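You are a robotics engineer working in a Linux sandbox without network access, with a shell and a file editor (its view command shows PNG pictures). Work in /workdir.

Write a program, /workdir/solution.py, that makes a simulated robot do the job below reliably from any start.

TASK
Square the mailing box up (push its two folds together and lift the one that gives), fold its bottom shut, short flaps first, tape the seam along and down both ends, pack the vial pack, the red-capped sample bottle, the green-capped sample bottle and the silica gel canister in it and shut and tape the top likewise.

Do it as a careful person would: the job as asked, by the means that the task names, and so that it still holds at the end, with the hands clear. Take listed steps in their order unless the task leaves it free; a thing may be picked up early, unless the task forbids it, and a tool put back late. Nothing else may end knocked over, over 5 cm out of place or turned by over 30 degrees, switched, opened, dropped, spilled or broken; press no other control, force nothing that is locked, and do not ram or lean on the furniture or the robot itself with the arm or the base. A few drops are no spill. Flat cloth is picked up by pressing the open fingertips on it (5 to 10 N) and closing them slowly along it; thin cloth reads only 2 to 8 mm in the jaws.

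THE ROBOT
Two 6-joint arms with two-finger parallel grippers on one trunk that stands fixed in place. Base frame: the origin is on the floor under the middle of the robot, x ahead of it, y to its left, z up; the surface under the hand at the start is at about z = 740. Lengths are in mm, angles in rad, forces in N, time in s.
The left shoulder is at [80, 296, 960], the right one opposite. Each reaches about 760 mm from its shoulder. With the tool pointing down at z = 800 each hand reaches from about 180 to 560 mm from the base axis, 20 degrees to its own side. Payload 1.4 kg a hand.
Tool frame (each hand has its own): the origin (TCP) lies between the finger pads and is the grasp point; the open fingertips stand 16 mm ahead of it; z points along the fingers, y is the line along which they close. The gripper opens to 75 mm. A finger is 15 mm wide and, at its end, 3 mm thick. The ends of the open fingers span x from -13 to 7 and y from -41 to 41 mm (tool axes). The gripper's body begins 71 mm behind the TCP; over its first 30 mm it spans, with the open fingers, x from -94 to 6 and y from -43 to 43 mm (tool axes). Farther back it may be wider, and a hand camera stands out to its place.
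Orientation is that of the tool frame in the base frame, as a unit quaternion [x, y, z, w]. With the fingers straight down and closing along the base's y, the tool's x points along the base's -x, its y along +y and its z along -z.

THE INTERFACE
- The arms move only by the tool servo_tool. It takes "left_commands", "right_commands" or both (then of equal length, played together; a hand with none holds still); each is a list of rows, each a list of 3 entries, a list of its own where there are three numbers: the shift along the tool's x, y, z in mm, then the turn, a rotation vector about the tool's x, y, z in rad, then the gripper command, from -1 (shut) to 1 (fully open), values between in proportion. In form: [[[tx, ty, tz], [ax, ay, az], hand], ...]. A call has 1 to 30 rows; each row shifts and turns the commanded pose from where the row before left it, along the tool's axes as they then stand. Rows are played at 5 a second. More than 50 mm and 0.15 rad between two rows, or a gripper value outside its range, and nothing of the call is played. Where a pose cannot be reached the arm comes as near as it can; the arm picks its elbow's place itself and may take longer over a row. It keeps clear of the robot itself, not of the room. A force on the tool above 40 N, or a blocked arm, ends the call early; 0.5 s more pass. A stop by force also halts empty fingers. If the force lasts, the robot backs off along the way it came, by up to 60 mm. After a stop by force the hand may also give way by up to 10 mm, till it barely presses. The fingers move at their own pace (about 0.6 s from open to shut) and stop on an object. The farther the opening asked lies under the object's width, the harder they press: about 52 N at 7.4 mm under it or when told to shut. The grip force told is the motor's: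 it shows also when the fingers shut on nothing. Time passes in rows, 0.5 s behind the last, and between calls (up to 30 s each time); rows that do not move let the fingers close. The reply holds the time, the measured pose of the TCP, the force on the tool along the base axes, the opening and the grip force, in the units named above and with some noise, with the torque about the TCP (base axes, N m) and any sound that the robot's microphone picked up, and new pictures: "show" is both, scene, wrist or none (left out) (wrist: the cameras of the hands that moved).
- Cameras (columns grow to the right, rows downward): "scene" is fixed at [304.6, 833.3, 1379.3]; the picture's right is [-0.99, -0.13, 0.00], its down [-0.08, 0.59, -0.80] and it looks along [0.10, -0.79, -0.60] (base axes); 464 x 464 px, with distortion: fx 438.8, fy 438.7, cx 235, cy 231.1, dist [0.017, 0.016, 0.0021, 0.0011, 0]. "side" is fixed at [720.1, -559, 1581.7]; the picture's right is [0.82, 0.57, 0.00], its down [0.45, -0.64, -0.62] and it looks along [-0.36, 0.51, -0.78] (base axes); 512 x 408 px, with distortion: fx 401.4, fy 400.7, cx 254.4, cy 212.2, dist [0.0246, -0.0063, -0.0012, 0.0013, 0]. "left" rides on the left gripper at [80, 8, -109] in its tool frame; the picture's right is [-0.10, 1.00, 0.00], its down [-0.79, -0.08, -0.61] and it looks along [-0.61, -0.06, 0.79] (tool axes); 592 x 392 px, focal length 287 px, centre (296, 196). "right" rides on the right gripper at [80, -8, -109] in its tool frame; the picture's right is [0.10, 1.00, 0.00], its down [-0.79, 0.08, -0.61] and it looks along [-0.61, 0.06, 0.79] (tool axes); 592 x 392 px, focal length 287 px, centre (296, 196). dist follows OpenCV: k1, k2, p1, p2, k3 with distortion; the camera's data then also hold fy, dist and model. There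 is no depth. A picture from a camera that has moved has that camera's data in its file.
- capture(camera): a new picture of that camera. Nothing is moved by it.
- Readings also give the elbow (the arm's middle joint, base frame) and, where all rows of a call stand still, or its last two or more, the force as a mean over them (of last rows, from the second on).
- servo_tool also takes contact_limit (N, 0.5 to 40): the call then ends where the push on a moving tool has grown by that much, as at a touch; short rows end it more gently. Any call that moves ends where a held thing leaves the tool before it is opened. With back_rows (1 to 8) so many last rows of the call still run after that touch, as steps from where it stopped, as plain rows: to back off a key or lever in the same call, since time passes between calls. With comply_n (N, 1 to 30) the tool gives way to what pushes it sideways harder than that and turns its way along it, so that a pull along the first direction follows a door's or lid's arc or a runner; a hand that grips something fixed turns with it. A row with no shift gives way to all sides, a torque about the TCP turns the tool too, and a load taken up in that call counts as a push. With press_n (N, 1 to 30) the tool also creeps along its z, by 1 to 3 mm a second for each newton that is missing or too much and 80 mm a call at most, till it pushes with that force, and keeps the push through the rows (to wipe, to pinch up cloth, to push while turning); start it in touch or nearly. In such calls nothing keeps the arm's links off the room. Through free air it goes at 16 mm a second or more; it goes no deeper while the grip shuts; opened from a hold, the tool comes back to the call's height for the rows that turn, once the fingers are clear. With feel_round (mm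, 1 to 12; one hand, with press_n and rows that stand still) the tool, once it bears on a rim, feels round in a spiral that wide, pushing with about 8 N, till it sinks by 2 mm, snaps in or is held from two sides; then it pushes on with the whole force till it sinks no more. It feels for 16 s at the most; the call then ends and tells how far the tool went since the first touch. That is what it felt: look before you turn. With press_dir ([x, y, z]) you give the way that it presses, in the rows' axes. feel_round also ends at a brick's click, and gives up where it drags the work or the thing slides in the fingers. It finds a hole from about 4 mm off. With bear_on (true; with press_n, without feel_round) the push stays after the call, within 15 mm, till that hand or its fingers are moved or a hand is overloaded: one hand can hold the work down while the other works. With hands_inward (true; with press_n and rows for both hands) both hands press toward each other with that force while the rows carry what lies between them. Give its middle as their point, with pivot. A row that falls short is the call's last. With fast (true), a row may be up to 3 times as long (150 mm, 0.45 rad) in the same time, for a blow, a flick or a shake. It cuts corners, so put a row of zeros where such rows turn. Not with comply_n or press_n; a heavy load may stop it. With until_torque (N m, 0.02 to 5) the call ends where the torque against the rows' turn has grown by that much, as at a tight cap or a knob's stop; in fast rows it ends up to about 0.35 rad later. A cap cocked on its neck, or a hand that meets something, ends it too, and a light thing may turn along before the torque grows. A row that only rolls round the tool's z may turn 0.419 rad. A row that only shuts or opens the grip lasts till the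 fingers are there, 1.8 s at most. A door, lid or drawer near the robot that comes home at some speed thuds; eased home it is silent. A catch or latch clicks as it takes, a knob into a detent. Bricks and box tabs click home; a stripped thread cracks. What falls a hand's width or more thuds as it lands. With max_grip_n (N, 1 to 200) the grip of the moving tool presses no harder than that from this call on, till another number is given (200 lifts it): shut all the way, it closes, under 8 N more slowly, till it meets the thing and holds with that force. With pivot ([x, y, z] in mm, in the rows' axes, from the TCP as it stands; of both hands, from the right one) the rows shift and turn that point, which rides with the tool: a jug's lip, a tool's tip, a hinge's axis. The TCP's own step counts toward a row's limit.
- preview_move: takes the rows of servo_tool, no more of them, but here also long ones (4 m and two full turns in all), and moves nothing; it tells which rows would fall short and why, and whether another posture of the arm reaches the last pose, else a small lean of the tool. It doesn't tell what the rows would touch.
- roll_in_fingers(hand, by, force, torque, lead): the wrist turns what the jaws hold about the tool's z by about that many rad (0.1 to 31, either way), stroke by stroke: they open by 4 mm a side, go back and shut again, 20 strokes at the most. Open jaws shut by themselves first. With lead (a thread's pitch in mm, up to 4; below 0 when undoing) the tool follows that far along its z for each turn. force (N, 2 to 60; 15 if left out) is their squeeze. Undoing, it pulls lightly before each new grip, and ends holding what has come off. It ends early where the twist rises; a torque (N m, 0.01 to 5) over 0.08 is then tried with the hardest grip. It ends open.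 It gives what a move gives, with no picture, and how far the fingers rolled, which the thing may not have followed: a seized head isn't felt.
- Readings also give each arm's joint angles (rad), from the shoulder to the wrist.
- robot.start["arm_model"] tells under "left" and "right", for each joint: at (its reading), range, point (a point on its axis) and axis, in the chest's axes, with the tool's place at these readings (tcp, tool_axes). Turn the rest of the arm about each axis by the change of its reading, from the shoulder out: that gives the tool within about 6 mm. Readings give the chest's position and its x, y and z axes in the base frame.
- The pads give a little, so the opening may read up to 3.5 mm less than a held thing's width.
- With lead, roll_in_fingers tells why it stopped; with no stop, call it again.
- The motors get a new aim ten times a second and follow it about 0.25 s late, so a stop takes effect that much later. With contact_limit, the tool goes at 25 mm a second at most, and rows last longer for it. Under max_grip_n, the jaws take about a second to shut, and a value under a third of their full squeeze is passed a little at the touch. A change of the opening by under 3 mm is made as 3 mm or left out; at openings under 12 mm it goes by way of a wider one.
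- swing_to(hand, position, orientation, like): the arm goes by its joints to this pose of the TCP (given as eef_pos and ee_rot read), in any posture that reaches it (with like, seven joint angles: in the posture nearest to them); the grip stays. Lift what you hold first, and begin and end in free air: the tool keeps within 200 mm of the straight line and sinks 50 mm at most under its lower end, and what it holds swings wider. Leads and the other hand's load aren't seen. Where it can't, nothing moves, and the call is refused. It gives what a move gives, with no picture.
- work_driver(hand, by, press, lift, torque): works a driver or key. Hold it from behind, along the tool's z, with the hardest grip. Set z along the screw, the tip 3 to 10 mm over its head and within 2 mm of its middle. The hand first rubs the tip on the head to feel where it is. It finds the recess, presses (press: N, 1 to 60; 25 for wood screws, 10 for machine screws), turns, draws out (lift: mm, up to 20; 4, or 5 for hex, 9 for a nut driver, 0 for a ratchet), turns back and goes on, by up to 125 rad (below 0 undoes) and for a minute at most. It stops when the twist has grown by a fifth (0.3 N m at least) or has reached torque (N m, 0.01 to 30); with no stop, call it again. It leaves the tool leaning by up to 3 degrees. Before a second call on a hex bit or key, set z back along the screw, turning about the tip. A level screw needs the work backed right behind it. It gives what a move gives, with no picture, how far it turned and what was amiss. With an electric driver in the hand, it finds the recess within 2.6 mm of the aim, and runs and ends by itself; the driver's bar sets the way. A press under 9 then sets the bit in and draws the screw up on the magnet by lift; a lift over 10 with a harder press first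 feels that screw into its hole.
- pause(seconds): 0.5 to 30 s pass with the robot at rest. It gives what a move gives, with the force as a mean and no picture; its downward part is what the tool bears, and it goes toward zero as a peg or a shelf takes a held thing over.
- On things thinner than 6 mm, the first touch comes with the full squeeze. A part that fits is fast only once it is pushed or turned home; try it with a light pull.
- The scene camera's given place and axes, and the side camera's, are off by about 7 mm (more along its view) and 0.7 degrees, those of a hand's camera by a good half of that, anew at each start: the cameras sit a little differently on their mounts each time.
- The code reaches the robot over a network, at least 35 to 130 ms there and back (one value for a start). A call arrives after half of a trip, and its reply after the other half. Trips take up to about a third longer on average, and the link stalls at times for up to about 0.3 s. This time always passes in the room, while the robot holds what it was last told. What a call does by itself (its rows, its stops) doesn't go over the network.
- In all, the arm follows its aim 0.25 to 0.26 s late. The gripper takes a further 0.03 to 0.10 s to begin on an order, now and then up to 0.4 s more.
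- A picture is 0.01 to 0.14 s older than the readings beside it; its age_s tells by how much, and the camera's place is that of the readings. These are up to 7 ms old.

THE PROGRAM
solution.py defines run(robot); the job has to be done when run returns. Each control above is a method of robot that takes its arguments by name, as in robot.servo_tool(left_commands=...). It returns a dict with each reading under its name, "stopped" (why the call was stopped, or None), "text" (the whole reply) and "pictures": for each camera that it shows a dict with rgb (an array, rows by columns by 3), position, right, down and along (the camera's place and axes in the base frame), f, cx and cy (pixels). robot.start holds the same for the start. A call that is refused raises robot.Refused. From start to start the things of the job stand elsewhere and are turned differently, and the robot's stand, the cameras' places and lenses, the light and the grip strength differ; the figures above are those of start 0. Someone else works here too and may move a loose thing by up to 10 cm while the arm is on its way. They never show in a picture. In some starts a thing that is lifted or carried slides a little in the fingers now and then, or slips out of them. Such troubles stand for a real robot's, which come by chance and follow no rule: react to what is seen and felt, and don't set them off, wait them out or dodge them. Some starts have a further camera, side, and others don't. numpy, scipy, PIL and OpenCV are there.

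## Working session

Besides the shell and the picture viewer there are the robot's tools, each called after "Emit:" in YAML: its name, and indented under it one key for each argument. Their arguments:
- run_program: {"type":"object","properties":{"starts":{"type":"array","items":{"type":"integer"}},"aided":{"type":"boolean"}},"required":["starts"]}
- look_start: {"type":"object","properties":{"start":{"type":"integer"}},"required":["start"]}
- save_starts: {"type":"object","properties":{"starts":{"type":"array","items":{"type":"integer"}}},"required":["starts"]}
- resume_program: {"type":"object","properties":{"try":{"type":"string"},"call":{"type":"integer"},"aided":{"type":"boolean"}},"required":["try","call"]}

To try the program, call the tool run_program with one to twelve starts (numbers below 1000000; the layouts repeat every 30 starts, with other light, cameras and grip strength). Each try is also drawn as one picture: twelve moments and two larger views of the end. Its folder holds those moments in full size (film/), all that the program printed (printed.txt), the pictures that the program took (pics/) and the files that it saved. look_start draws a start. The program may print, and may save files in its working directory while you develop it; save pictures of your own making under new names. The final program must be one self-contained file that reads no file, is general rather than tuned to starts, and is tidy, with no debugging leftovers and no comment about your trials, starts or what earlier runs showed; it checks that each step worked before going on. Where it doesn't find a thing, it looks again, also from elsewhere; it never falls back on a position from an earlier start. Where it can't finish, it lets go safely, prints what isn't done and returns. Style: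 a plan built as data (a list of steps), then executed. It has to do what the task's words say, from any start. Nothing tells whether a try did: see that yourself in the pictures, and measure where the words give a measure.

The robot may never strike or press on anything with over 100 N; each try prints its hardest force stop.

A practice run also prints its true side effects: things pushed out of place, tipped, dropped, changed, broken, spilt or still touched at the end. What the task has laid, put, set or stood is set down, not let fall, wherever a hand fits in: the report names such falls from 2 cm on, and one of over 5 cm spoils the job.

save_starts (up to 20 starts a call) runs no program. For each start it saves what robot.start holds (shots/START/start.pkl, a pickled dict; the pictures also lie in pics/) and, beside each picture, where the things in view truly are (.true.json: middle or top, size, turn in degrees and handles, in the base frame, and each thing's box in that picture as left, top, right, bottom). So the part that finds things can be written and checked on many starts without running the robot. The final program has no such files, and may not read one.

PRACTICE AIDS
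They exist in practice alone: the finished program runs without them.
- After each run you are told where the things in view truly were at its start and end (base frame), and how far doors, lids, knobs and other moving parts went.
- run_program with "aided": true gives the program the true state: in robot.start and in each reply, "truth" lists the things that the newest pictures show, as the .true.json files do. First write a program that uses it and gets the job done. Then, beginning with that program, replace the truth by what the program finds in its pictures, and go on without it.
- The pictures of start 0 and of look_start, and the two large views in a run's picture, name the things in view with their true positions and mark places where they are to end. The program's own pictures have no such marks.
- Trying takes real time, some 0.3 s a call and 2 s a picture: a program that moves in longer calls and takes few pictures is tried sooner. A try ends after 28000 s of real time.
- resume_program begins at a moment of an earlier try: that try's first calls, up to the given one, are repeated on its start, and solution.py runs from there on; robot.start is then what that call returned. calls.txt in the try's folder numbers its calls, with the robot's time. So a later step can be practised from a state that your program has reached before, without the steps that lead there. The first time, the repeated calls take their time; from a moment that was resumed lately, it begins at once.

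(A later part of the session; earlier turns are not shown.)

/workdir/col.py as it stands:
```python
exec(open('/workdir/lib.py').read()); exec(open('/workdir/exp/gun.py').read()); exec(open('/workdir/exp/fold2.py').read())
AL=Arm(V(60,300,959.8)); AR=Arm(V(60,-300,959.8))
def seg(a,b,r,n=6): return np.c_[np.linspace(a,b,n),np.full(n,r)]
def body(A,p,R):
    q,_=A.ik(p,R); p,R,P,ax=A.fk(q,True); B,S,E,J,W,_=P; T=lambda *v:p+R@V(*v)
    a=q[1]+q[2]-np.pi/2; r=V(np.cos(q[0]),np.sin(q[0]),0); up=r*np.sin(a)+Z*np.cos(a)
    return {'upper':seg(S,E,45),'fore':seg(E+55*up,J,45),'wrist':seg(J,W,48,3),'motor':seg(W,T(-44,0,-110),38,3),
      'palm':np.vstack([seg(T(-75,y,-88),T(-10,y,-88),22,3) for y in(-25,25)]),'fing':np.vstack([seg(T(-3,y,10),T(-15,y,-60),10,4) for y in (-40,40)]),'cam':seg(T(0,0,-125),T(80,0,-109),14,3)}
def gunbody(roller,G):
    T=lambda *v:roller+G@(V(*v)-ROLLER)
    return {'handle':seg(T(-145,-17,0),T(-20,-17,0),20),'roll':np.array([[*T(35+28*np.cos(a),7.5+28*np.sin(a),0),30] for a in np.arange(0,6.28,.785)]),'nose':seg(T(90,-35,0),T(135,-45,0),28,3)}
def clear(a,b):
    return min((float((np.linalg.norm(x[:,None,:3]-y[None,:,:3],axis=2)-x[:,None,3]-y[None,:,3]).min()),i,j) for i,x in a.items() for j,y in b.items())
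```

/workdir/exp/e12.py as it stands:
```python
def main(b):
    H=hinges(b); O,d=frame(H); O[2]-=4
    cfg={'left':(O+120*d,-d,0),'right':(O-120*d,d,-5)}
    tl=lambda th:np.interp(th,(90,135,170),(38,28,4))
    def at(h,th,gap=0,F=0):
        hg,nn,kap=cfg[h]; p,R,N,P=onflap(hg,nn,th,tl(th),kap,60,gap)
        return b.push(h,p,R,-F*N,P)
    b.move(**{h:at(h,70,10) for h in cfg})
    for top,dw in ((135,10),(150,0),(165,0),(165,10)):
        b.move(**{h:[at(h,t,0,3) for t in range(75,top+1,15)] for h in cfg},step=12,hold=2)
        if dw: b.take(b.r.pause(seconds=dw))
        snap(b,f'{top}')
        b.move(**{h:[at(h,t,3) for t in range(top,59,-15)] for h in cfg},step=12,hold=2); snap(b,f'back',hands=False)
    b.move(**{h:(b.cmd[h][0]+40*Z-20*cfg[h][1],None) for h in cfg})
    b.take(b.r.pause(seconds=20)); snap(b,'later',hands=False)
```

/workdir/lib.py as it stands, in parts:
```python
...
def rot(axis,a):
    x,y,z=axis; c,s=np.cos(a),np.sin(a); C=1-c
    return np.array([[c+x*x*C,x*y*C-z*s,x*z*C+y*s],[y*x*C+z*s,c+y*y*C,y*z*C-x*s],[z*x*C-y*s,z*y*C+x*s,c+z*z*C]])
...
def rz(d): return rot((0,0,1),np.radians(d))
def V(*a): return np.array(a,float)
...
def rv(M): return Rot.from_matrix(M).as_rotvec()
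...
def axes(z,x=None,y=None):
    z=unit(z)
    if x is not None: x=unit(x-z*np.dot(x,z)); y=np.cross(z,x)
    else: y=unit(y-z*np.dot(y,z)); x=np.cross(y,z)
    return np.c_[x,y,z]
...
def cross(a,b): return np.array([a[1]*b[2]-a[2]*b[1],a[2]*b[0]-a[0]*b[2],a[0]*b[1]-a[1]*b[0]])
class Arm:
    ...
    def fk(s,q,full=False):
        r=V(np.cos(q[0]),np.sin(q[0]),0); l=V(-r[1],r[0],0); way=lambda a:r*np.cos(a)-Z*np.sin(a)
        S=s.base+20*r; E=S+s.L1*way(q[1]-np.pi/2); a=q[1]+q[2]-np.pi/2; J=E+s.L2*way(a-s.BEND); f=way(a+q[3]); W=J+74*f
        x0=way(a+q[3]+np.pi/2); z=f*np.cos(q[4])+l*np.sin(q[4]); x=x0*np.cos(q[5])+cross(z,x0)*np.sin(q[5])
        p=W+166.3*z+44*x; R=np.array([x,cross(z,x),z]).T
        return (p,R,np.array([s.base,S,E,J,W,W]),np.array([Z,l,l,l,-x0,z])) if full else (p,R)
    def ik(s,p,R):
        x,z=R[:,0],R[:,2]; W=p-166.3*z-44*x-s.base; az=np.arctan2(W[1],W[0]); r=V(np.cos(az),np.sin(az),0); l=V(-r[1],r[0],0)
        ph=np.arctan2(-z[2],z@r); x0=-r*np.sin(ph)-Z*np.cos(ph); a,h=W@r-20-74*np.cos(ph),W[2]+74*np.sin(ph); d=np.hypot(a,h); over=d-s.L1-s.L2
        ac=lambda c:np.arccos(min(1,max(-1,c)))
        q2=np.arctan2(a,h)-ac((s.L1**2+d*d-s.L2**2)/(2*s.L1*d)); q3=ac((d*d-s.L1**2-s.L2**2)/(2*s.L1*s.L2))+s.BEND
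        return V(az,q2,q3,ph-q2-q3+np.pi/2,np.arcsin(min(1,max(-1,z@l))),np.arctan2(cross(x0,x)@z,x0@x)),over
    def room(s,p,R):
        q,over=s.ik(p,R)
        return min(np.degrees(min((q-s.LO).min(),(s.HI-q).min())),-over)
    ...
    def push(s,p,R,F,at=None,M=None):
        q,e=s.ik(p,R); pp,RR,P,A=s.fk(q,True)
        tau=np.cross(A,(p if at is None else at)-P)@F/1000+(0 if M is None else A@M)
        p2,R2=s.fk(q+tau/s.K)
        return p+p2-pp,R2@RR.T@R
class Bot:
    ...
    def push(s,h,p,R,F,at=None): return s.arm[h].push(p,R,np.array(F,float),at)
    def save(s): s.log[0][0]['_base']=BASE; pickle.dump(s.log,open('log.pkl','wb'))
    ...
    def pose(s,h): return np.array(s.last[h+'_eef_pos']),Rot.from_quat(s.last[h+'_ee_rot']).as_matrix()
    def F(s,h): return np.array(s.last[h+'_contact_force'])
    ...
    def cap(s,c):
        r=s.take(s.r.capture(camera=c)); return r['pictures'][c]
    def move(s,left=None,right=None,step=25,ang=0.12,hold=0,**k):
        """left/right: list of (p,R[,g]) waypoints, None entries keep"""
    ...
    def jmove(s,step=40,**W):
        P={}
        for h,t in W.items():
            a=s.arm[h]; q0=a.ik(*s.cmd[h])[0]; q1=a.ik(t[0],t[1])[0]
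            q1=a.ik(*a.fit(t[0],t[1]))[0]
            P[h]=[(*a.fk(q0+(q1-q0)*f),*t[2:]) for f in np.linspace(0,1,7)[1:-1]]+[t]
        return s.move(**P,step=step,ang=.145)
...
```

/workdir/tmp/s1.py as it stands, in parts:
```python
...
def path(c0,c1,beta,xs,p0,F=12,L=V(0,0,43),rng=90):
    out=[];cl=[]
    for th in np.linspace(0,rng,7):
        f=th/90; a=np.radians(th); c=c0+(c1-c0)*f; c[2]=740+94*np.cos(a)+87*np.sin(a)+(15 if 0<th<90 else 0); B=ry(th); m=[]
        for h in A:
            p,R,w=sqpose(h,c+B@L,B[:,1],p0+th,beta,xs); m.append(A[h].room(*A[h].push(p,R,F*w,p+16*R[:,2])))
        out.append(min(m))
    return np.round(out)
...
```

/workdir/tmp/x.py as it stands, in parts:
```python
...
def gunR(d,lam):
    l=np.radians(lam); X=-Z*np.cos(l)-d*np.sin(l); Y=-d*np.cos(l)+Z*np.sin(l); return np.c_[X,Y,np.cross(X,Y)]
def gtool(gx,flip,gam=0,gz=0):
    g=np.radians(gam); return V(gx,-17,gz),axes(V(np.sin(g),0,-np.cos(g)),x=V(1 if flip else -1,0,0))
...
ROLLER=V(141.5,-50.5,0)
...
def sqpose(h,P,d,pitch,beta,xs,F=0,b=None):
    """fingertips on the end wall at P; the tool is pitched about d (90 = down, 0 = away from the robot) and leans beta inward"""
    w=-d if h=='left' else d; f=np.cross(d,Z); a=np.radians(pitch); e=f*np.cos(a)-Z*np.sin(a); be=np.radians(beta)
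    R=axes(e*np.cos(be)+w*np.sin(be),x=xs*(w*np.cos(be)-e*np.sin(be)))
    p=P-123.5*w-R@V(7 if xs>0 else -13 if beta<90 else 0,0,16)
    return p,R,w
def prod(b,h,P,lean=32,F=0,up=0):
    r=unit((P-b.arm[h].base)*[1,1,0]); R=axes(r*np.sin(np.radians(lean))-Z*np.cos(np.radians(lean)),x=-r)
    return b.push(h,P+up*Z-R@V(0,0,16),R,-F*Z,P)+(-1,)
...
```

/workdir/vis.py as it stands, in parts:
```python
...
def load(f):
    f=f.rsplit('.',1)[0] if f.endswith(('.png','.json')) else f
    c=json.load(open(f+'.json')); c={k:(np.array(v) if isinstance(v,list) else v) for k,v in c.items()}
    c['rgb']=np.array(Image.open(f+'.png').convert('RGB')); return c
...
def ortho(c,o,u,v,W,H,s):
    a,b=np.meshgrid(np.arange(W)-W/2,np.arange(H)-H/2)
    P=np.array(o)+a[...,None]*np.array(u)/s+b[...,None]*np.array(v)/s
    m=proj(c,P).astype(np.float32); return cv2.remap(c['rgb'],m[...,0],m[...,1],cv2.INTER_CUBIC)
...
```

```bash
cd /workdir; cat > exp/e27.py <<'E'
SG={"left":-1,"right":1}
def bp(b):
    T={}
    for c in('side','scene'): b.cap(c); T.update({t['name'].replace('mailing box ',''):t for t in b.log[-1][0]['truth']})
    f=T.get('front bottom flap') or T.get('front top flap'); k=T.get('back wall') or T.get('left wall') or T.get('right wall'); m=T['mailing box']
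    d=np.array(f['axis']); d*=np.sign(d[1]); u=np.array(k['axis']); u*=np.sign(u@(np.array(f['pivot'])-m['centre']))*(1 if 'bottom' in f['name'] else -1); B=axes(u,y=d)
    return np.array(m['centre'])+B@V(85,0,51),B
def slide(b,O,az,O1,az1,F=5,s=85):
    S={'left':1,'right':-1}; pt=lambda h,f:O+(O1-O)*f+S[h]*s*(rz(az+(az1-az)*f)@V(1,0,0)); at=lambda h,f,F,up=0,e=0:prod(b,h,pt(h,f)+e,22,F,up)
    tipat=lambda h:b.pose(h)[0]+16*b.pose(h)[1][:,2]
    b.jmove(**{h:at(h,0,0,40) for h in S}); b.move(**{h:[at(h,0,0,5),at(h,0,F)] for h in S},step=10,hold=1); e={h:0 for h in S}; e0={h:tipat(h)-pt(h,0) for h in S}
    b.move(**{h:[at(h,f,F) for f in np.linspace(0,1,5)] for h in S},step=8,hold=1)
    for i in range(3):
        for h in S: e[h]=e[h]+(pt(h,1)+e0[h]-tipat(h))*[1,1,0]
        b.move(**{h:at(h,1,F,0,e[h]) for h in S},step=6,hold=1); print(e)
    b.move(**{h:[at(h,1,F),at(h,1,0),at(h,1,0,40)] for h in S},step=12)
def main(b):
    H=('left','right'); beta=78; F=11
    b.move(**{h:(b.cmd[h][0]+110*Z,None,-1) for h in H})
    O,B0=bp(b); slide(b,O+2*Z,90+np.degrees(rv(B0))[2],V(480,0,929),90)
    O,B0=bp(b); az=90+np.degrees(rv(B0))[2]; print(O,az); P0=O+B0@V(-60,0,-50)
    def at(h,P,az,th,F=0,gap=0):
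        p,R,w=sqpose(h,P,rz(az)@V(1,0,0),50,beta,1); R=R@rz(SG[h]*(th+(-135 if h=='left' else -135)+180)); T=P-124.5*w
        return b.push(h,T-gap*w-16*R[:,2],R,F*w+(F>0)*.6*Z,T)+(-1,)
    for th in (0,90): print([np.degrees(b.arm[h].ik(*at(h,P0,az,th,F)[:2])[0]).round() for h in H])
    go=lambda *a,step=8,**k:b.move(**{h:at(h,*a) for h in H},step=step,ang=.08,hold=1)
    def rep(t):
        O1,B=bp(b); o=''
        for h in H: p,R=b.pose(h); o+=f" {h[0]} {(B.T@(p+R@V(0,0,16)-O1)).round()} F{b.F(h).round()}"
        print(t,O1.round(),np.degrees(rv(B)).round(),o)
    b.jmove(**{h:at(h,P0+110*Z,az,0,0,40) for h in H})
    go(P0,az,0,0,30,step=20); go(P0,az,0,0,5); rep('near'); go(P0,az,0,F); rep('sq')
    P1=V(440,0,958)
    for f in (.2,.4,.6,.8,1): go(P0+(P1-P0)*f,az+(90-az)*f,75*f,F); rep(f)
    go(V(450,0,920),90,85,F); rep('dn'); go(V(455,0,882),90,90,F); rep('dn'); go(V(455,0,887),90,90,0,30); rep('free')
E
cat exp/fold2.py exp/gun.py exp/flip.py exp/e27.py > tmp/x.py; python3 - <<'E'
exec(open('/workdir/col.py').read()); exec(open('/workdir/exp/flip.py').read())
SG={"left":-1,"right":1}
for h,A in(('left',AL),('right',AR)):
    p,R,w=sqpose(h,V(420,0,877),V(0,1,0),50,78,1)
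    for th in (0,90):
        R2=R@rz(SG[h]*(th+45)); print(h,np.degrees(A.ik(p,R2)[0]).round(), np.degrees(rv(R@rz(SG[h]*10)@R.T)))
E
```

```text
left [   2.   43.  129.  -25.  -79. -128.] [-1.3  9.8  1.6]
left [ -1.  29. 142. -33. -78. 133.] [-1.3  9.8  1.6]
right [ -2.  43. 129. -25.  79. 128.] [ 1.3  9.8 -1.6]
right [   1.   29.  142.  -33.   78. -133.] [ 1.3  9.8 -1.6]
```

```bash
cd /workdir; sed -i "s/R=R@rz(SG\[h\]\*(th+(-135 if h=='left' else -135)+180))/R=R@rz(SG[h]*(th-128))/" exp/e27.py; cat exp/fold2.py exp/gun.py exp/flip.py exp/e27.py > tmp/x.py;  ./mk tmp/x.py 54 291
```

```text
/workdir/runs/054_start0 477.4 291 477.4 s servo_tool
```

Emit:
resume_program:
  try: "054_start0"
  call: 291
  aided: true

```text
start 0: the program ran to its end; ended at 520 s after 44 calls; force stops 0; side effects: none; picture: runs/062_start0/film.png
truly, at the start (base frame, mm): mailing box middle [427.0, 32.0, 742.0], turned -87.0 degrees; vial pack middle [358.0, 258.0, 759.0], turned -87.0 degrees; mailing box inside top [383.0, 30.0, 828.0], turned -87.0 degrees; red-capped sample bottle middle [301.0, -331.0, 775.0], turned -74.0 degrees; green-capped sample bottle middle [554.0, 244.0, 775.0], turned 61.0 degrees; silica gel canister middle [598.0, 375.0, 761.0], turned -93.0 degrees; mailing box back bottom flap middle [341.0, -142.0, 752.0], turned to 0.0 degrees (shut 90.0, open 0.0); mailing box right bottom flap middle [347.0, -177.0, 745.0], turned to -0.0 degrees (shut 90.0, open 0.0); mailing box back wall middle [435.0, -138.0, 752.0], turned to 178.0 degrees (shut 90.0, open 0.0); mailing box right wall middle [437.0, -173.0, 745.0], turned to 2.0 degrees (shut 90.0, open 0.0); mailing box front bottom flap middle [333.0, 28.0, 742.0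], turned to 0.0 degrees (shut 90.0, open 0.0); mailing box left bottom flap middle [336.0, 63.0, 749.0], turned to 0.0 degrees (shut 90.0, open 0.0); mailing box left wall middle [426.0, 67.0, 749.0], turned to 2.0 degrees (shut 90.0, open 0.0); mailing box back top flap middle [529.0, -133.0, 752.0], turned to 0.0 degrees (shut 90.0, open 0.0); mailing box right top flap middle [527.0, -169.0, 745.0], turned to -0.0 degrees (shut 90.0, open 0.0); mailing box front top flap middle [521.0, 36.0, 742.0], turned to 0.0 degrees (shut 90.0, open 0.0)
truly, at the end (base frame, mm): mailing box middle [508.0, 18.0, 915.0], turned -75.0 degrees; vial pack middle [358.0, 258.0, 759.0], turned -87.0 degrees; red-capped sample bottle middle [301.0, -331.0, 775.0], turned -74.0 degrees; green-capped sample bottle middle [554.0, 245.0, 775.0], turned 62.0 degrees; silica gel canister middle [598.0, 375.0, 761.0], turned -93.0 degrees; mailing box right top flap middle [452.0, -125.0, 829.0], turned to 0.5 degrees (shut 90.0, open 0.0); mailing box left wall middle [478.0, 133.0, 828.0], turned to 87.9 degrees (shut 90.0, open 0.0); mailing box left top flap middle [391.0, 110.0, 828.0], turned to 0.6 degrees (shut 90.0, open 0.0); mailing box right wall middle [539.0, -103.0, 828.0], turned to 87.9 degrees (shut 90.0, open 0.0); mailing box left bottom flap middle [531.0, 102.0, 830.0], turned to 94.5 degrees (shut 90.0, open 0.0); mailing box front top flap middle [417.0, -6.0, 916.0], turned to -0.6 degrees (shut 90.0, open 0.0); mailing box front bottom flap middle [556.0, 30.0, 872.0], turned to 90.4 degrees (shut 90.0, open 0.0); mailing box back bottom flap middle [558.0, 25.0, 785.0], turned to 90.2 degrees (shut 90.0, open 0.0); mailing box back top flap middle [418.0,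 -12.0, 743.0], turned to 1.1 degrees (shut 90.0, open 0.0); mailing box back wall middle [509.0, 12.0, 742.0], turned to 92.1 degrees (shut 90.0, open 0.0); blue tape gun middle [454.0, -449.0, 769.0], turned 68.0 degrees
truly, parts that move: mailing box back bottom flap turns from 90 (shut) to 0 (open) degrees: 0 at the start, 0 to 90.3 on the way, 90.2 at the end; mailing box right bottom flap turns from 90 (shut) to 0 (open) degrees: -0 at the start, -0 to 102.5 on the way, 101.2 at the end; mailing box back wall turns from 90 (shut) to 0 (open) degrees: 178 at the start, 92.1 to 178 on the way, 92.1 at the end; mailing box right wall turns from 90 (shut) to 0 (open) degrees: 2 at the start, 2 to 87.9 on the way, 87.9 at the end; mailing box front bottom flap turns from 90 (shut) to 0 (open) degrees: 0 at the start, 0 to 90.4 on the way, 90.4 at the end; mailing box left bottom flap turns from 90 (shut) to 0 (open) degrees: 0 at the start, 0 to 95.9 on the way, 94.5 at the end; mailing box left wall turns from 90 (shut) to 0 (open) degrees: 2 at the start, 2 to 87.9 on the way, 87.9 at the end; mailing box back top flap turns from 90 (shut) to 0 (open) degrees: 0 at the start, 0 to 1.2 on the way, 1.1 at the end
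{'left': array([13.6,  4.6,  0. ]), 'right': array([-4.3,  4.1,  0. ])}
{'left': array([16.2,  5.6,  0. ]), 'right': array([-9.2,  5.1,  0. ])}
{'left': array([16.8,  5.7,  0. ]), 'right': array([-13.6,   5.8,   0. ])}
[474.6  -4.5 927. ] 95.76788889791415
[array([ -6.,  22., 141., -46., -74.,  16.]), array([  2.,  34., 109.,  34.,  86., -73.])]
[array([ -3.,  37., 133., -46., -74., -68.]), array([ 1., 48., 97., 39., 83.,  9.])]
near [475.  -4. 927.] [0. 0. 6.]  l [-60. 130. -46.] F[0. 0. 1.] r [ -62. -132.  -52.] F[-3.  2. -1.]
sq [476.  -3. 928.] [0. 0. 6.]  l [-64. 123. -46.] F[-4.  7. -2.] r [ -65. -124.  -49.] F[-3. -4.  0.]
0.2 [486.  -4. 934.] [-0.  5.  6.]  l [-65. 124. -44.] F[-3.  9. -1.] r [ -67. -123.  -48.] F[-4. -5. -0.]
0.4 [497.  -1. 942.] [-0. 12.  6.]  l [-65. 124. -43.] F[-6.  8.  1.] r [ -71. -124.  -49.] F[-4. -4. -2.]
0.6 [508.   2. 947.] [-1. 19.  6.]  l [-66. 124. -40.] F[-2.  8.  1.] r [ -74. -124.  -51.] F[  6. -12.  -4.]
0.8 [517.   7. 947.] [-2. 30.  7.]  l [-65. 123. -37.] F[-4.  9.  1.] r [ -76. -126.  -54.] F[ 2. -9. -1.]
1 [521.  12. 939.] [-2. 45.  8.]  l [-66. 123. -35.] F[-4.  9.  1.] r [ -79. -126.  -59.] F[ 1. -7. -2.]
dn [528.  13. 926.] [-4. 47.  8.]  l [-64. 123. -34.] F[-3.  6.  5.] r [ -76. -127.  -63.] F[-2. -9.  3.]
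dn [530.  11. 925.] [-3. 48.  7.]  l [-39. 123. -57.] F[-2.  5.  6.] r [ -61. -127.  -77.] F[-1. -6.  7.]
free [557.  31. 830.] [-11.  89.  11.]  l [-60. 145. -71.] F[-2. -2.  0.] r [ -60. -154. -147.] F[-1.  1. -0.]
```

```bash
cd /workdir
grep -l "later" runs/*/printed.txt; for f in $(grep -l "later" runs/*/printed.txt | tail -2); do echo $f; cut -c1-170 $f | head -24; done; grep -l -i "th78\|th15 w" runs/*/printed.txt
```

```text
runs/020_start0/printed.txt
runs/026_start0/printed.txt
runs/020_start0/printed.txt
pose rw=88 bw=92 lw=88 [426.0, 31.0, 742.0] -89.0 0
[426.5  29.  829. ] [[ 0.  0. -1.]
 [-1.  0. -0.]
 [ 0.  1.  0.]]
pre L [270.  74. 931.] [-0. -0.  2.] R [ 352. -299.  979.] [ 2.  0. -0.] bw=92 lw=88 rw=88 [426.0, 31.0, 742.0] -89.0 0
pinched L [318.  44. 926.] [ 1. -0.  1.] R [ 352. -299.  979.] [ 1.  0. -0.] bbf=-14 bw=93 lw=87 rw=87 [427.0, 32.0, 743.0] -88.0 1
UNREACHABLE left 21 22 -37.1 [ 505.   20. 1001.] [-26.5  59.9  13.8  94.9 -30.5  58.9]
  TXT left hand out of reach, approached as far as the arm can: row 20 (row 20: joint 4 at its end (1 is at the shoulder); short by 7.0 mm and 0.035 rad)
UNREACHABLE left 0 4 -31.4 [505.  20. 995.] [-26.6  60.3  13.8  93.8 -30.1  58.9]
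down L [ 498.   20. 1024.] [0. 0. 3.] R [ 352. -300.  979.] [ 1.  0. -0.] bbf=6 bw=95 lw=85 rw=85 [353.0, 9.0, 874.0] -91.0 81
UNREACHABLE left 0 2 -20.0 [505.  20. 983.] [-26.9  61.1  13.8  91.5 -29.3  58.8]
UNREACHABLE left 6 7 -46.4 [ 505.    57.1 1065.4] [-23.3  52.6  13.8  99.7 -29.1  63. ]
  TXT left hand out of reach, approached as far as the arm can: row 7 (row 7: joint 4 at its end (1 is at the shoulder); short by 14.0 mm and 0.0 rad)
free L [ 476.   54. 1073.] [ 3. -1.  2.] R [ 352. -300.  979.] [ 2. -0. -0.] bw=95 rw=85 lw=85 [332.0, 7.0, 876.0] -88.0 90
pose bw=95 rw=85 lw=85 [332.0, 7.0, 876.0] -88.0 90
[419.   4. 876.] [[ 0.  1.  0.]
 [-1.  0.  0.]
 [ 0. -0.  1.]]
UNREACHABLE left 0 9 -32.2 [ 493.3   78.5 1064.8] [-21.5  51.5  13.8 101.8 -29.5  65.1]
UNREACHABLE left 0 14 -5.1 [ 403.3  244.1 1054.3] [ -0.3  17.2  68.1  93.1 -33.1  89.3]
ready L [391. 179. 987.] [3. 2. 2.] R [ 425. -175.  993.] [ 2. -0. -1.] rw=85 lw=85 bw=95 [332.0, 7.0, 876.0] -88.0 90
to45 L [400. 105. 973.] [-0.  7.  4.] R [ 424. -110.  974.] [ 0. -7.  2.] lbf=40 rbf=15 rw=80 lw=80 fbf=-6 bw=100 [346.0, 6.0, 876.0] -77.0 90
back L [394. 147. 988.] [ 1. -0. -0.] R [ 422. -142.  992.] [ 1.  1. -1.] lbf=18 rbf=3 lw=81 rw=81 bw=99 [345.0, 5.0, 876.0] -75.0 90
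to90 L [414.  75. 937.] [0. 1. 4.] R [420. -75. 941.] [ 0. -3.  3.] rbf=14 rw=88 lbf=66 fbf=-2 bw=92 lw=88 [343.0, 45.0, 876.0] -77.0 90
runs/026_start0/printed.txt
hinges rbf=73 lbf=71 rw=88 lw=88 bw=92 [362.0, -62.0, 876.0] -70.0 90
O [444.5 -35.  927. ] az 110.0
135 L [417.  41. 899.] [-1. -0.  2.] R [ 470. -109.  897.] [1. 3. 2.] rbf=140 lbf=128 rw=88 lw=88 bw=92 [362.0, -62.0, 876.0] -70.0 90
FIT right [0.4 2.7] end [0.4 2.7]
back rbf=85 lbf=77 rw=88 lw=88 bw=92 [362.0, -62.0, 876.0] -70.0 90
150 L [413.  49. 890.] [-5.  2.  0.] R [ 474. -118.  887.] [1. 2. 1.] rbf=155 lbf=143 rw=88 lw=88 bw=92 [362.0, -62.0, 876.0] -70.0 90
FIT right [0.4 2.7] end [0.4 2.7]
back rbf=90 lbf=82 rw=88 lw=88 bw=92 [362.0, -62.0, 876.0] -70.0 90
165 L [410.  61. 883.] [-2.  0.  1.] R [ 477. -130.  884.] [-1.  1.  1.] rbf=169 lbf=157 rw=88 lw=88 bw=92 [362.0, -62.0, 876.0] -70.0 90
FIT right [0.4 2.7] end [0.4 2.7]
back rbf=97 lbf=89 rw=88 lw=88 bw=92 [362.0, -62.0, 876.0] -70.0 90
165 L [410.  61. 883.] [-1. -1.  1.] R [ 476. -130.  883.] [-0.  2.  1.] rbf=169 lbf=158 rw=88 lw=88 bw=92 [362.0, -62.0, 876.0] -70.0 90
FIT right [0.4 2.7] end [0.4 2.7]
back rbf=104 lbf=96 rw=88 lw=88 bw=92 [362.0, -62.0, 876.0] -70.0 90
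FIT right [0.9 5.9] end [0.9 5.9]
later rbf=104 lbf=96 rw=88 lw=88 bw=92 [362.0, -62.0, 876.0] -70.0 90
runs/029_start0/printed.txt
```

```bash
cd /workdir; python3 -c "
import pickle;print(pickle.load(open('runs/026_start0/log.pkl','rb'))[0][0]['_base'])"; sed -e 's/for top,dw in .*/for top,dw in ((120,2),(120,1),(120,4)):/' -e 's/if dw: b.take(b.r.pause(seconds=dw))/for i in range(dw): b.take(b.r.pause(seconds=30 if dw!=2 else 5))/' exp/e12.py > exp/e30.py; cat exp/fold2.py exp/e30.py > tmp/x.py; B=$(python3 -c "
import pickle;print(pickle.load(open('runs/026_start0/log.pkl','rb'))[0][0]['_base'])"); ./mk tmp/x.py 26 $((B+2))
```

```text
105
/workdir/runs/026_start0 None 107 118.1 s capture
```

```bash
cd /workdir; ./mk tmp/x.py 26 105
```

```text
/workdir/runs/026_start0 117.8 105 117.8 s capture
```

Emit:
resume_program:
  try: "026_start0"
  call: 105
  aided: true

```text
start 0: the program crashed; ended at 118 s after 0 calls; force stops 0; side effects: none; picture: runs/063_start0/film.png
truly, at the start (base frame, mm): mailing box middle [427.0, 32.0, 742.0], turned -87.0 degrees; vial pack middle [358.0, 258.0, 759.0], turned -87.0 degrees; mailing box inside top [383.0, 30.0, 828.0], turned -87.0 degrees; red-capped sample bottle middle [301.0, -331.0, 775.0], turned -74.0 degrees; green-capped sample bottle middle [554.0, 244.0, 775.0], turned 61.0 degrees; silica gel canister middle [598.0, 375.0, 761.0], turned -93.0 degrees; mailing box back bottom flap middle [341.0, -142.0, 752.0], turned to 0.0 degrees (shut 90.0, open 0.0); mailing box right bottom flap middle [347.0, -177.0, 745.0], turned to -0.0 degrees (shut 90.0, open 0.0); mailing box back wall middle [435.0, -138.0, 752.0], turned to 178.0 degrees (shut 90.0, open 0.0); mailing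 box right wall middle [437.0, -173.0, 745.0], turned to 2.0 degrees (shut 90.0, open 0.0); mailing box front bottom flap middle [333.0, 28.0, 742.0], turned to 0.0 degrees (shut 90.0, open 0.0); mailing box left bottom flap middle [336.0, 63.0, 749.0], turned to 0.0 degrees (shut 90.0, open 0.0); mailing box left wall middle [426.0, 67.0, 749.0], turned to 2.0 degrees (shut 90.0, open 0.0); mailing box back top flap middle [529.0, -133.0, 752.0], turned to 0.0 degrees (shut 90.0, open 0.0); mailing box right top flap middle [527.0, -169.0, 745.0], turned to -0.0 degrees (shut 90.0, open 0.0); mailing box front top flap middle [521.0, 36.0, 742.0], turned to 0.0 degrees (shut 90.0, open 0.0)
truly, at the end (base frame, mm): mailing box middle [362.0, -62.0, 876.0], turned -70.0 degrees; vial pack middle [358.0, 258.0, 759.0], turned -87.0 degrees; mailing box inside top [444.0, -33.0, 921.0], turned -70.0 degrees; red-capped sample bottle middle [301.0, -331.0, 775.0], turned -74.0 degrees; green-capped sample bottle middle [554.0, 245.0, 775.0], turned 62.0 degrees; silica gel canister middle [598.0, 375.0, 761.0], turned -93.0 degrees; mailing box right bottom flap middle [473.0, -111.0, 936.0], turned to 73.4 degrees (shut 90.0, open 0.0); mailing box left bottom flap middle [416.0, 41.0, 937.0], turned to 71.1 degrees (shut 90.0, open 0.0); mailing box front bottom flap middle [363.0, -62.0, 970.0], turned to 1.1 degrees (shut 90.0, open 0.0); mailing box right wall middle [486.0, -150.0, 876.0], turned to 88.3 degrees (shut 90.0, open 0.0); mailing box back bottom flap middle [527.0, -8.0, 970.0], turned to 0.3 degrees (shut 90.0, open 0.0); mailing box left wall middle [403.0, 80.0, 876.0], turned to 88.3 degrees (shut 90.0, open 0.0); mailing box back wall middle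 [527.0, -8.0, 876.0], turned to 91.7 degrees (shut 90.0, open 0.0); mailing box right top flap middle [486.0, -150.0, 787.0], turned to -0.0 degrees (shut 90.0, open 0.0); mailing box left top flap middle [404.0, 79.0, 787.0], turned to 1.2 degrees (shut 90.0, open 0.0); mailing box front top flap middle [363.0, -62.0, 783.0], turned to 1.4 degrees (shut 90.0, open 0.0)
truly, parts that move: mailing box back bottom flap turns from 90 (shut) to 0 (open) degrees: 0 at the start, -13.4 to 4.4 on the way, 0.3 at the end; mailing box right bottom flap turns from 90 (shut) to 0 (open) degrees: -0 at the start, -0 to 134.7 on the way, 73.4 at the end; mailing box back wall turns from 90 (shut) to 0 (open) degrees: 178 at the start, 45 to 178 on the way, 91.7 at the end; mailing box right wall turns from 90 (shut) to 0 (open) degrees: 2 at the start, 2 to 135 on the way, 88.3 at the end; mailing box front bottom flap turns from 90 (shut) to 0 (open) degrees: 0 at the start, 0 to 1.2 on the way, 1.1 at the end; mailing box left bottom flap turns from 90 (shut) to 0 (open) degrees: 0 at the start, -0.1 to 130.4 on the way, 71.1 at the end; mailing box left wall turns from 90 (shut) to 0 (open) degrees: 2 at the start, 2 to 135 on the way, 88.3 at the end; mailing box back top flap turns from 90 (shut) to 0 (open) degrees: 0 at the start, 0 to 3.7 on the way, 1.3 at the end
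Traceback (most recent call last):
  File "solution.py", line 150, in run
    for h in b.cmd: b.cmd[h]=tuple(map(np.array,RESUME[0][h])); b.g[h]=RESUME[1][h]
                                                ~~~~~~~~~^^^
KeyError: 'left'
```

```bash
cd /workdir; ./mk tmp/x.py 26 108
```

```text
/workdir/runs/026_start0 119.1 108 119.1 s servo_tool
```

Emit:
resume_program:
  try: "026_start0"
  call: 108
  aided: true

```text
start 0: the program ran to its end; ended at 326 s after 25 calls; force stops 0; side effects: none; picture: runs/064_start0/film.png
truly, at the start (base frame, mm): mailing box middle [427.0, 32.0, 742.0], turned -87.0 degrees; vial pack middle [358.0, 258.0, 759.0], turned -87.0 degrees; mailing box inside top [383.0, 30.0, 828.0], turned -87.0 degrees; red-capped sample bottle middle [301.0, -331.0, 775.0], turned -74.0 degrees; green-capped sample bottle middle [554.0, 244.0, 775.0], turned 61.0 degrees; silica gel canister middle [598.0, 375.0, 761.0], turned -93.0 degrees; mailing box back bottom flap middle [341.0, -142.0, 752.0], turned to 0.0 degrees (shut 90.0, open 0.0); mailing box right bottom flap middle [347.0, -177.0, 745.0], turned to -0.0 degrees (shut 90.0, open 0.0); mailing box back wall middle [435.0, -138.0, 752.0], turned to 178.0 degrees (shut 90.0, open 0.0); mailing box right wall middle [437.0, -173.0, 745.0], turned to 2.0 degrees (shut 90.0, open 0.0); mailing box front bottom flap middle [333.0, 28.0, 742.0], turned to 0.0 degrees (shut 90.0, open 0.0); mailing box left bottom flap middle [336.0, 63.0, 749.0], turned to 0.0 degrees (shut 90.0, open 0.0); mailing box left wall middle [426.0, 67.0, 749.0], turned to 2.0 degrees (shut 90.0, open 0.0); mailing box back top flap middle [529.0, -133.0, 752.0], turned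 to 0.0 degrees (shut 90.0, open 0.0); mailing box right top flap middle [527.0, -169.0, 745.0], turned to -0.0 degrees (shut 90.0, open 0.0); mailing box front top flap middle [521.0, 36.0, 742.0], turned to 0.0 degrees (shut 90.0, open 0.0)
truly, at the end (base frame, mm): mailing box middle [362.0, -62.0, 876.0], turned -70.0 degrees; vial pack middle [358.0, 258.0, 759.0], turned -87.0 degrees; red-capped sample bottle middle [301.0, -331.0, 775.0], turned -74.0 degrees; green-capped sample bottle middle [554.0, 245.0, 775.0], turned 62.0 degrees; silica gel canister middle [598.0, 375.0, 761.0], turned -93.0 degrees; mailing box right bottom flap middle [473.0, -111.0, 934.0], turned to 74.9 degrees (shut 90.0, open 0.0); mailing box left bottom flap middle [416.0, 40.0, 937.0], turned to 71.1 degrees (shut 90.0, open 0.0); mailing box right wall middle [486.0, -150.0, 876.0], turned to 88.0 degrees (shut 90.0, open 0.0); mailing box front bottom flap middle [363.0, -62.0, 970.0], turned to 0.9 degrees (shut 90.0, open 0.0); mailing box back bottom flap middle [527.0, -9.0, 970.0], turned to 0.1 degrees (shut 90.0, open 0.0); mailing box left wall middle [404.0, 79.0, 876.0], turned to 88.0 degrees (shut 90.0, open 0.0); mailing box back wall middle [527.0, -9.0, 876.0], turned to 92.0 degrees (shut 90.0, open 0.0); mailing box right top flap middle [486.0, -150.0, 787.0], turned to -0.0 degrees (shut 90.0, open 0.0); mailing box left top flap middle [404.0, 78.0, 787.0], turned to 1.0 degrees (shut 90.0, open 0.0); mailing box front top flap middle [363.0, -62.0, 783.0], turned to 1.2 degrees (shut 90.0, open 0.0); mailing box back top flap middle [527.0, -9.0, 783.0], turned to 0.7 degrees (shut 90.0, open 0.0)
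truly, parts that move: mailing box back bottom flap turns from 90 (shut) to 0 (open) degrees: 0 at the start, 0 to 0.3 on the way, 0.1 at the end; mailing box right bottom flap turns from 90 (shut) to 0 (open) degrees: -0 at the start, -0 to 127.8 on the way, 74.9 at the end; mailing box back wall turns from 90 (shut) to 0 (open) degrees: 178 at the start, 91.7 to 178 on the way, 92 at the end; mailing box right wall turns from 90 (shut) to 0 (open) degrees: 2 at the start, 2 to 88.3 on the way, 88 at the end; mailing box front bottom flap turns from 90 (shut) to 0 (open) degrees: 0 at the start, 0 to 1.1 on the way, 0.9 at the end; mailing box left bottom flap turns from 90 (shut) to 0 (open) degrees: 0 at the start, 0 to 117.9 on the way, 71.1 at the end; mailing box left wall turns from 90 (shut) to 0 (open) degrees: 2 at the start, 2 to 88.3 on the way, 88 at the end; mailing box back top flap turns from 90 (shut) to 0 (open) degrees: 0 at the start, 0 to 0.8 on the way, 0.7 at the end
hinges rbf=73 lbf=71 rw=88 lw=88 bw=92 [362.0, -62.0, 876.0] -70.0 90
O [444.5 -35.  927. ] az 110.0
120 L [418.  36. 910.] [-1. -1.  1.] R [ 468. -102.  909.] [0. 1. 3.] rbf=127 lbf=117 rw=88 lw=88 bw=92 [362.0, -62.0, 876.0] -70.0 90
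back rbf=74 lbf=71 rw=88 lw=88 bw=92 [362.0, -62.0, 876.0] -70.0 90
120 L [418.  34. 910.] [-1.  0.  3.] R [ 468. -102.  909.] [1. 2. 2.] rbf=128 lbf=116 rw=88 lw=88 bw=92 [362.0, -62.0, 876.0] -70.0 90
back rbf=75 lbf=71 rw=88 lw=88 bw=92 [362.0, -62.0, 876.0] -70.0 90
120 L [419.  34. 908.] [-1. -0.  2.] R [ 467. -102.  909.] [-1.  1.  2.] rbf=128 lbf=118 rw=88 lw=88 bw=92 [362.0, -62.0, 876.0] -70.0 90
back rbf=75 lbf=71 rw=88 lw=88 bw=92 [362.0, -62.0, 876.0] -70.0 90
later rbf=75 lbf=71 rw=88 lw=88 bw=92 [362.0, -62.0, 876.0] -70.0 90
```

```bash
cd /workdir
cat > tmp/s2.py <<'E'
exec(open('/workdir/col.py').read())
t,T=gtool(-62,1)
ST=[(-138,-55,-40,3.5,0),(-138,10,-40,3.5,0),(-70,2,-10,0,8),(20,2,10,0,8),(115,2,48,0,6),(134,-5,74,-2,0),(134,-30,74,-6,0),(134,-60,62,-6,0),(134,-60,35,-4,0)]
def pose(O,az,x,z,lam,Fd,Fz,tilt=0,skew=0,ff=1):
    d=rz(az)@V(1,0,0); r=O+x*d+z*Z; G=rz(skew)@rot(d,np.radians(tilt))@gunR(d,lam); com=r+G@(V(20,-5,-5)-ROLLER); p,R=r+G@(t-ROLLER),G@T
    return AR.push(p,R,Fd*d-Fz*Z+4.6*Z,r,np.cross(com-r,4.6*Z)/1000) if ff else (p,R)
if __name__=='__main__':
  for Oz in (927,845):
    O=V(435,-110,Oz)
    for s in ST:
        p,R=pose(O,136,*s); q,ov=AR.ik(p,R); print(Oz,s,p.round(),AR.fk(q,True)[2][4].round(),np.degrees(q).round(),round(AR.room(p,R)))
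  out=[]
  for az in range(100,160,5):
    out=sorted(((min(AR.room(*pose(V(x,y,845),az,*s)) for s in ST),x,y) for x in range(380,541,20) for y in range(-220,61,20)),reverse=True)
    print(az,[(round(a),x,y) for a,x,y in out[:6]])
E
python3 tmp/s2.py
```

```text
927 (-138, -55, -40, 3.5, 0) [ 636. -297. 1024.] [ 553. -445. 1054.] [-16.  45.  81. -37.  67.  45.] 21
927 (-138, 10, -40, 3.5, 0) [ 633. -296. 1091.] [ 551. -444. 1121.] [-16.  40.  74. -25.  67.  45.] 21
927 (-70, 2, -10, 0, 8) [ 536. -208. 1109.] [ 426. -331. 1157.] [ -5.   6. 112. -26.  51.   7.] 37
927 (20, 2, 10, 0, 8) [ 416.  -96. 1104.] [ 300. -208. 1163.] [ 21. -19. 131. -16.  25. -10.] 44
927 (115, 2, 48, 0, 6) [ 258.   60. 1085.] [ 121.  -37. 1117.] [ 77. -12. 139. -36. -31. -45.] 36
927 (134, -5, 74, -2, 0) [ 212.  107. 1030.] [  62.   23. 1033.] [ 90.  13. 139. -66. -46. -78.] 22
927 (134, -30, 74, -6, 0) [225.  91. 997.] [  68.   21. 1003.] [ 89.  19. 141. -71. -50. -81.] 17
927 (134, -60, 62, -6, 0) [ 242.   74. 1003.] [  86.    3. 1017.] [ 85.  13. 144. -68. -46. -70.] 20
927 (134, -60, 35, -4, 0) [ 291.   30. 1080.] [ 145.  -59. 1102.] [ 70. -13. 146. -47. -29. -42.] 29
845 (-138, -55, -40, 3.5, 0) [ 637. -298.  939.] [ 555. -445.  969.] [-16.  55.  84. -50.  67.  45.] 21
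845 (-138, 10, -40, 3.5, 0) [ 636. -297. 1006.] [ 553. -445. 1037.] [-16.  46.  82. -40.  67.  45.] 21
845 (-70, 2, -10, 0, 8) [ 535. -208. 1028.] [ 425. -331. 1076.] [ -5.  13. 124. -45.  51.   7.] 37
845 (20, 2, 10, 0, 8) [ 414.  -97. 1023.] [ 297. -209. 1082.] [ 21. -12. 147. -38.  25. -10.] 28
845 (115, 2, 48, 0, 6) [ 258.   60. 1003.] [ 120.  -38. 1036.] [ 77.   1. 150. -61. -31. -45.] 25
845 (134, -5, 74, -2, 0) [212. 107. 945.] [ 62.  24. 949.] [ 90.  33. 141. -87. -46. -78.] 1
845 (134, -30, 74, -6, 0) [225.  90. 912.] [ 68.  21. 919.] [ 89.  40. 141. -91. -50. -81.] -3
845 (134, -60, 62, -6, 0) [242.  73. 918.] [ 86.   2. 933.] [ 85.  34. 146. -90. -46. -70.] -2
845 (134, -60, 35, -4, 0) [291.  31. 994.] [ 146.  -58. 1017.] [ 70.   6. 155. -75. -29. -42.] 13
100 [(25, 540, -220), (24, 540, -200), (23, 520, -220), (22, 540, -180), (22, 520, -200), (21, 500, -220)]
105 [(26, 540, -160), (25, 540, -180), (24, 540, -140), (24, 520, -180), (23, 520, -160), (22, 500, -180)]
110 [(28, 540, -120), (26, 540, -100), (26, 540, -140), (25, 540, -80), (25, 520, -120), (24, 520, -140)]
115 [(30, 540, -80), (29, 540, -60), (28, 540, -40), (27, 520, -80), (27, 540, -20), (26, 540, -100)]
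120 [(34, 540, -20), (33, 540, 0), (32, 540, 20), (31, 540, -40), (30, 520, -20), (30, 520, -40)]
125 [(37, 540, 40), (35, 540, 20), (35, 520, 20), (34, 520, 40), (34, 520, 60), (31, 540, 0)]
130 [(36, 540, 60), (35, 520, 60), (35, 500, 60), (33, 480, 60), (32, 540, 40), (31, 520, 40)]
135 [(28, 520, 60), (28, 420, 60), (28, 500, 60), (28, 440, 60), (28, 480, 60), (28, 460, 60)]
140 [(23, 380, 60), (22, 400, 60), (22, 420, 60), (21, 440, 60), (21, 500, 60), (21, 460, 60)]
145 [(17, 380, 60), (16, 400, 60), (16, 420, 60), (15, 440, 60), (15, 460, 60), (14, 480, 60)]
150 [(11, 380, 60), (10, 400, 60), (9, 420, 60), (8, 440, 60), (8, 380, 40), (7, 460, 60)]
155 [(5, 380, 60), (3, 400, 60), (3, 420, 60), (1, 380, 40), (0, 400, 40), (0, 440, 60)]
```

```bash
cd /workdir; ls shots/0 shots/0/pics; ls tmp | head -50; cat > tmp/o.py <<'E'
import sys; sys.path.insert(0,'/workdir')
from vis import *
import os
rows=[]
for s in range(30):
    f=f'/workdir/shots/{s}/pics/000_side'
    if not os.path.exists(f+'.png'): f=f'/workdir/shots/{s}/pics/000_scene'
    c=load(f); im=ortho(c,[520,-60,740],[0,-1,0],[-1,0,0],290,200,.25).copy()
    for x in (400,600,700): cv2.line(im,(0,int(100-(x-520)*.25)),(8,int(100-(x-520)*.25)),(255,0,0))
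    for y in range(-400,401,200):
        for x in (400,600,700): cv2.circle(im,(int(145-(y+60)*.25),int(100-(x-520)*.25)),1,(255,0,0) if y else (0,255,0),-1)
    cv2.putText(im,str(s),(2,195),0,.5,(255,255,0)); rows.append(im)
Image.fromarray(np.vstack([np.hstack(rows[i:i+5]) for i in range(0,30,5)])).save('/workdir/tmp/m.png')
E
python3 tmp/o.py
```

```text
shots/0:
pics
start.pkl

shots/0/pics:
000_left.json
000_left.png
000_left.true.json
000_right.json
000_right.png
000_right.true.json
000_scene.json
000_scene.png
000_scene.true.json
000_side.json
000_side.png
000_side.true.json
a.py
all.png
b.py
ds.py
fit.py
fit2.py
fit3.py
ikstudy.py
k1.py
lay.py
m.png
m2.png
m3.png
s.py
s0.png
s1.png
s1.py
s2.png
s2.py
s3.png
t.py
x.py
```

View /workdir/tmp/m.png

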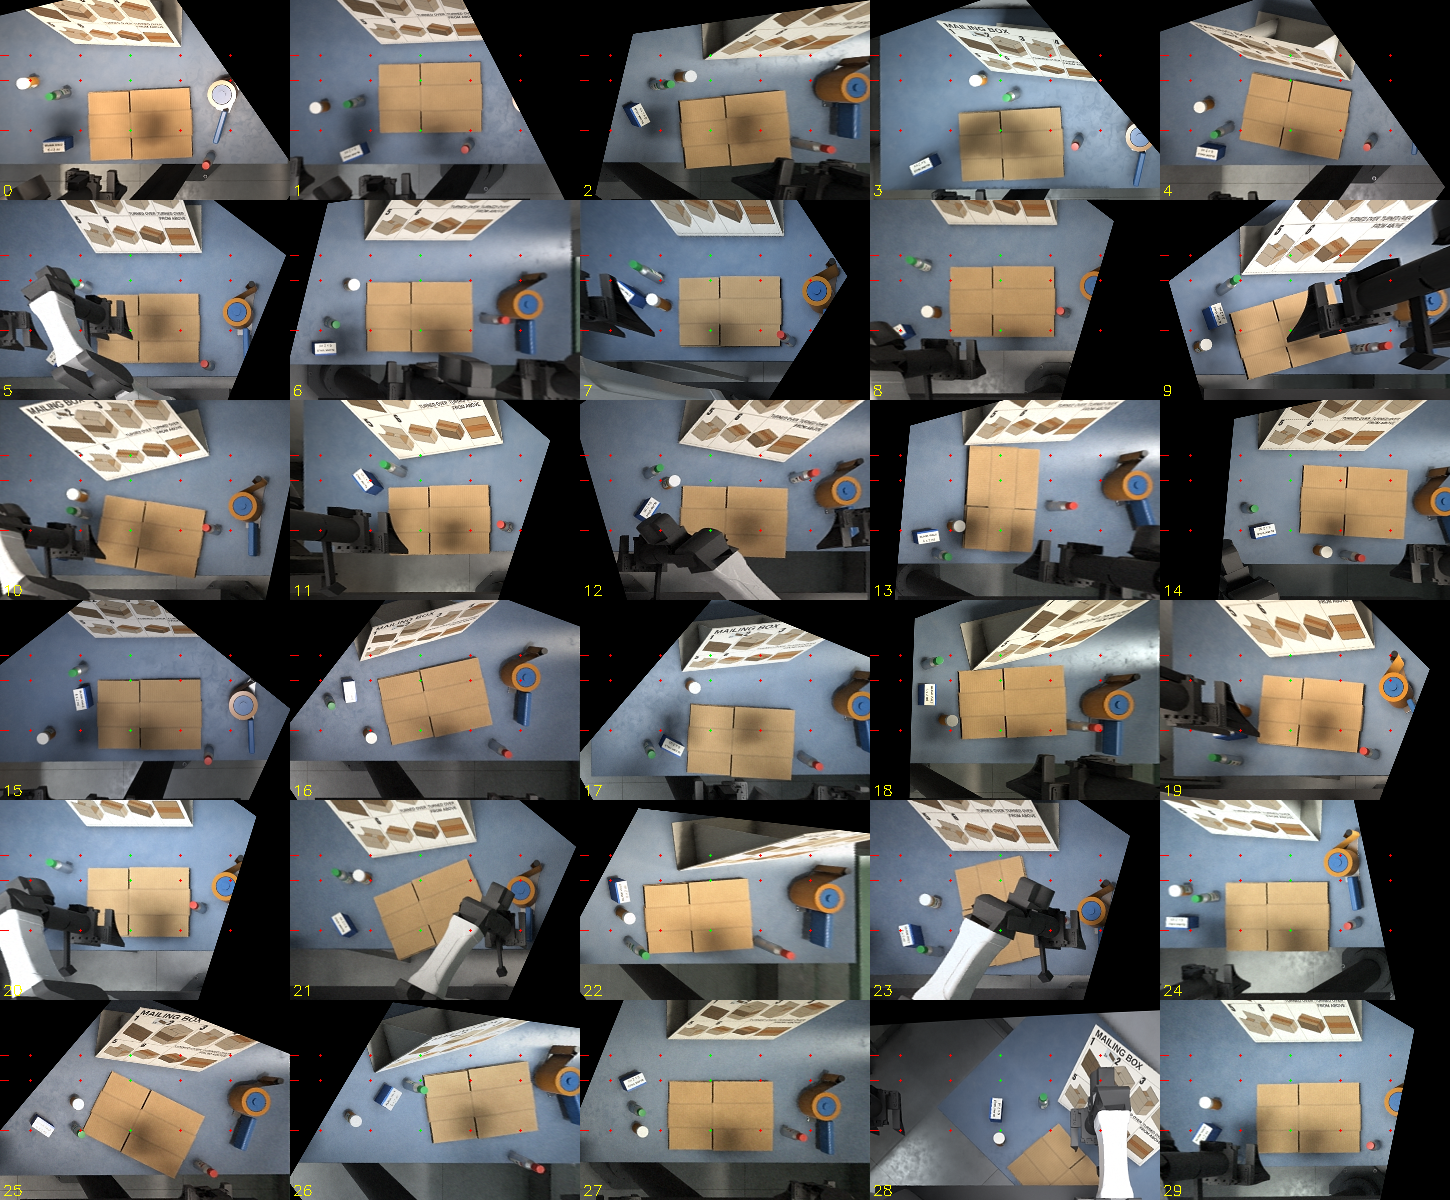

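```bash
cd /workdir; cat > tmp/s3.py <<'E'
exec(open('/workdir/col.py').read())
ST=[(-138,-55,-40,3.5,0),(-138,10,-40,3.5,0),(20,2,10,0,8),(134,-5,74,-2,0),(134,-30,74,-6,0),(134,-60,62,-6,0)]
def pose(t,T,O,az,x,z,lam,Fd,Fz):
    d=rz(az)@V(1,0,0); r=O+x*d+z*Z; G=gunR(d,lam); com=r+G@(V(20,-5,-5)-ROLLER); p,R=r+G@(t-ROLLER),G@T
    return AR.push(p,R,Fd*d-Fz*Z+4.6*Z,r,np.cross(com-r,4.6*Z)/1000)
def room(t,T,O,az):
    m=99
    for s in ST[::-1]:
        m=min(m,AR.room(*pose(t,T,O,az,*s)))
        if m<-5: break
    return m
for flip in (1,0):
  for gam in (-30,-15,0,15,30):
    t,T=gtool(-62,flip,gam); o=[]
    for az in (100,110,120,130,140) :
        c=np.cos(np.radians(az)); out=[]
        for x in np.arange(335-120*c,612+306*c+15,15):
            for y in range(-180,101,35): out.append((room(t,T,V(x,y,845),az),x,y))
        if out: o.append((az,*np.round(max(out))))
    print(flip,gam,[tuple(map(int,a)) for a in o])
E
python3 tmp/s3.py
```

```text
1 -30 [(100, -5, 476, -145), (110, -5, 466, 65), (120, -6, 425, 100), (130, -5, 427, 100)]
1 -15 [(100, 0, 566, -180), (110, -1, 511, -145), (120, -2, 470, -75), (130, -1, 427, 100)]
1 0 [(100, 25, 566, -180), (110, 23, 511, -145), (120, 23, 470, -40), (130, 24, 427, 30)]
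1 15 [(100, 18, 566, -180), (110, 19, 511, -180), (120, 18, 470, -145), (130, 17, 427, 65)]
1 30 [(100, -5, 506, -180), (110, 4, 511, -180), (120, 3, 470, -110), (130, 2, 427, 30)]
0 -30 [(100, -5, 386, -40), (110, -5, 466, -40), (120, -6, 395, 30), (130, -6, 412, 65)]
0 -15 [(100, -6, 356, 100), (110, -5, 436, -75), (120, -5, 470, -40), (130, -11, 427, -5)]
0 0 [(100, -5, 521, 30), (110, -5, 466, -180), (120, -6, 425, -110), (130, -10, 427, -75)]
0 15 [(100, -5, 566, -180), (110, -5, 496, -180), (120, -5, 470, -110), (130, -5, 427, -75)]
0 30 [(100, -10, 356, -145), (110, -28, 511, -180), (120, -27, 470, -180), (130, -29, 427, -180)]
```

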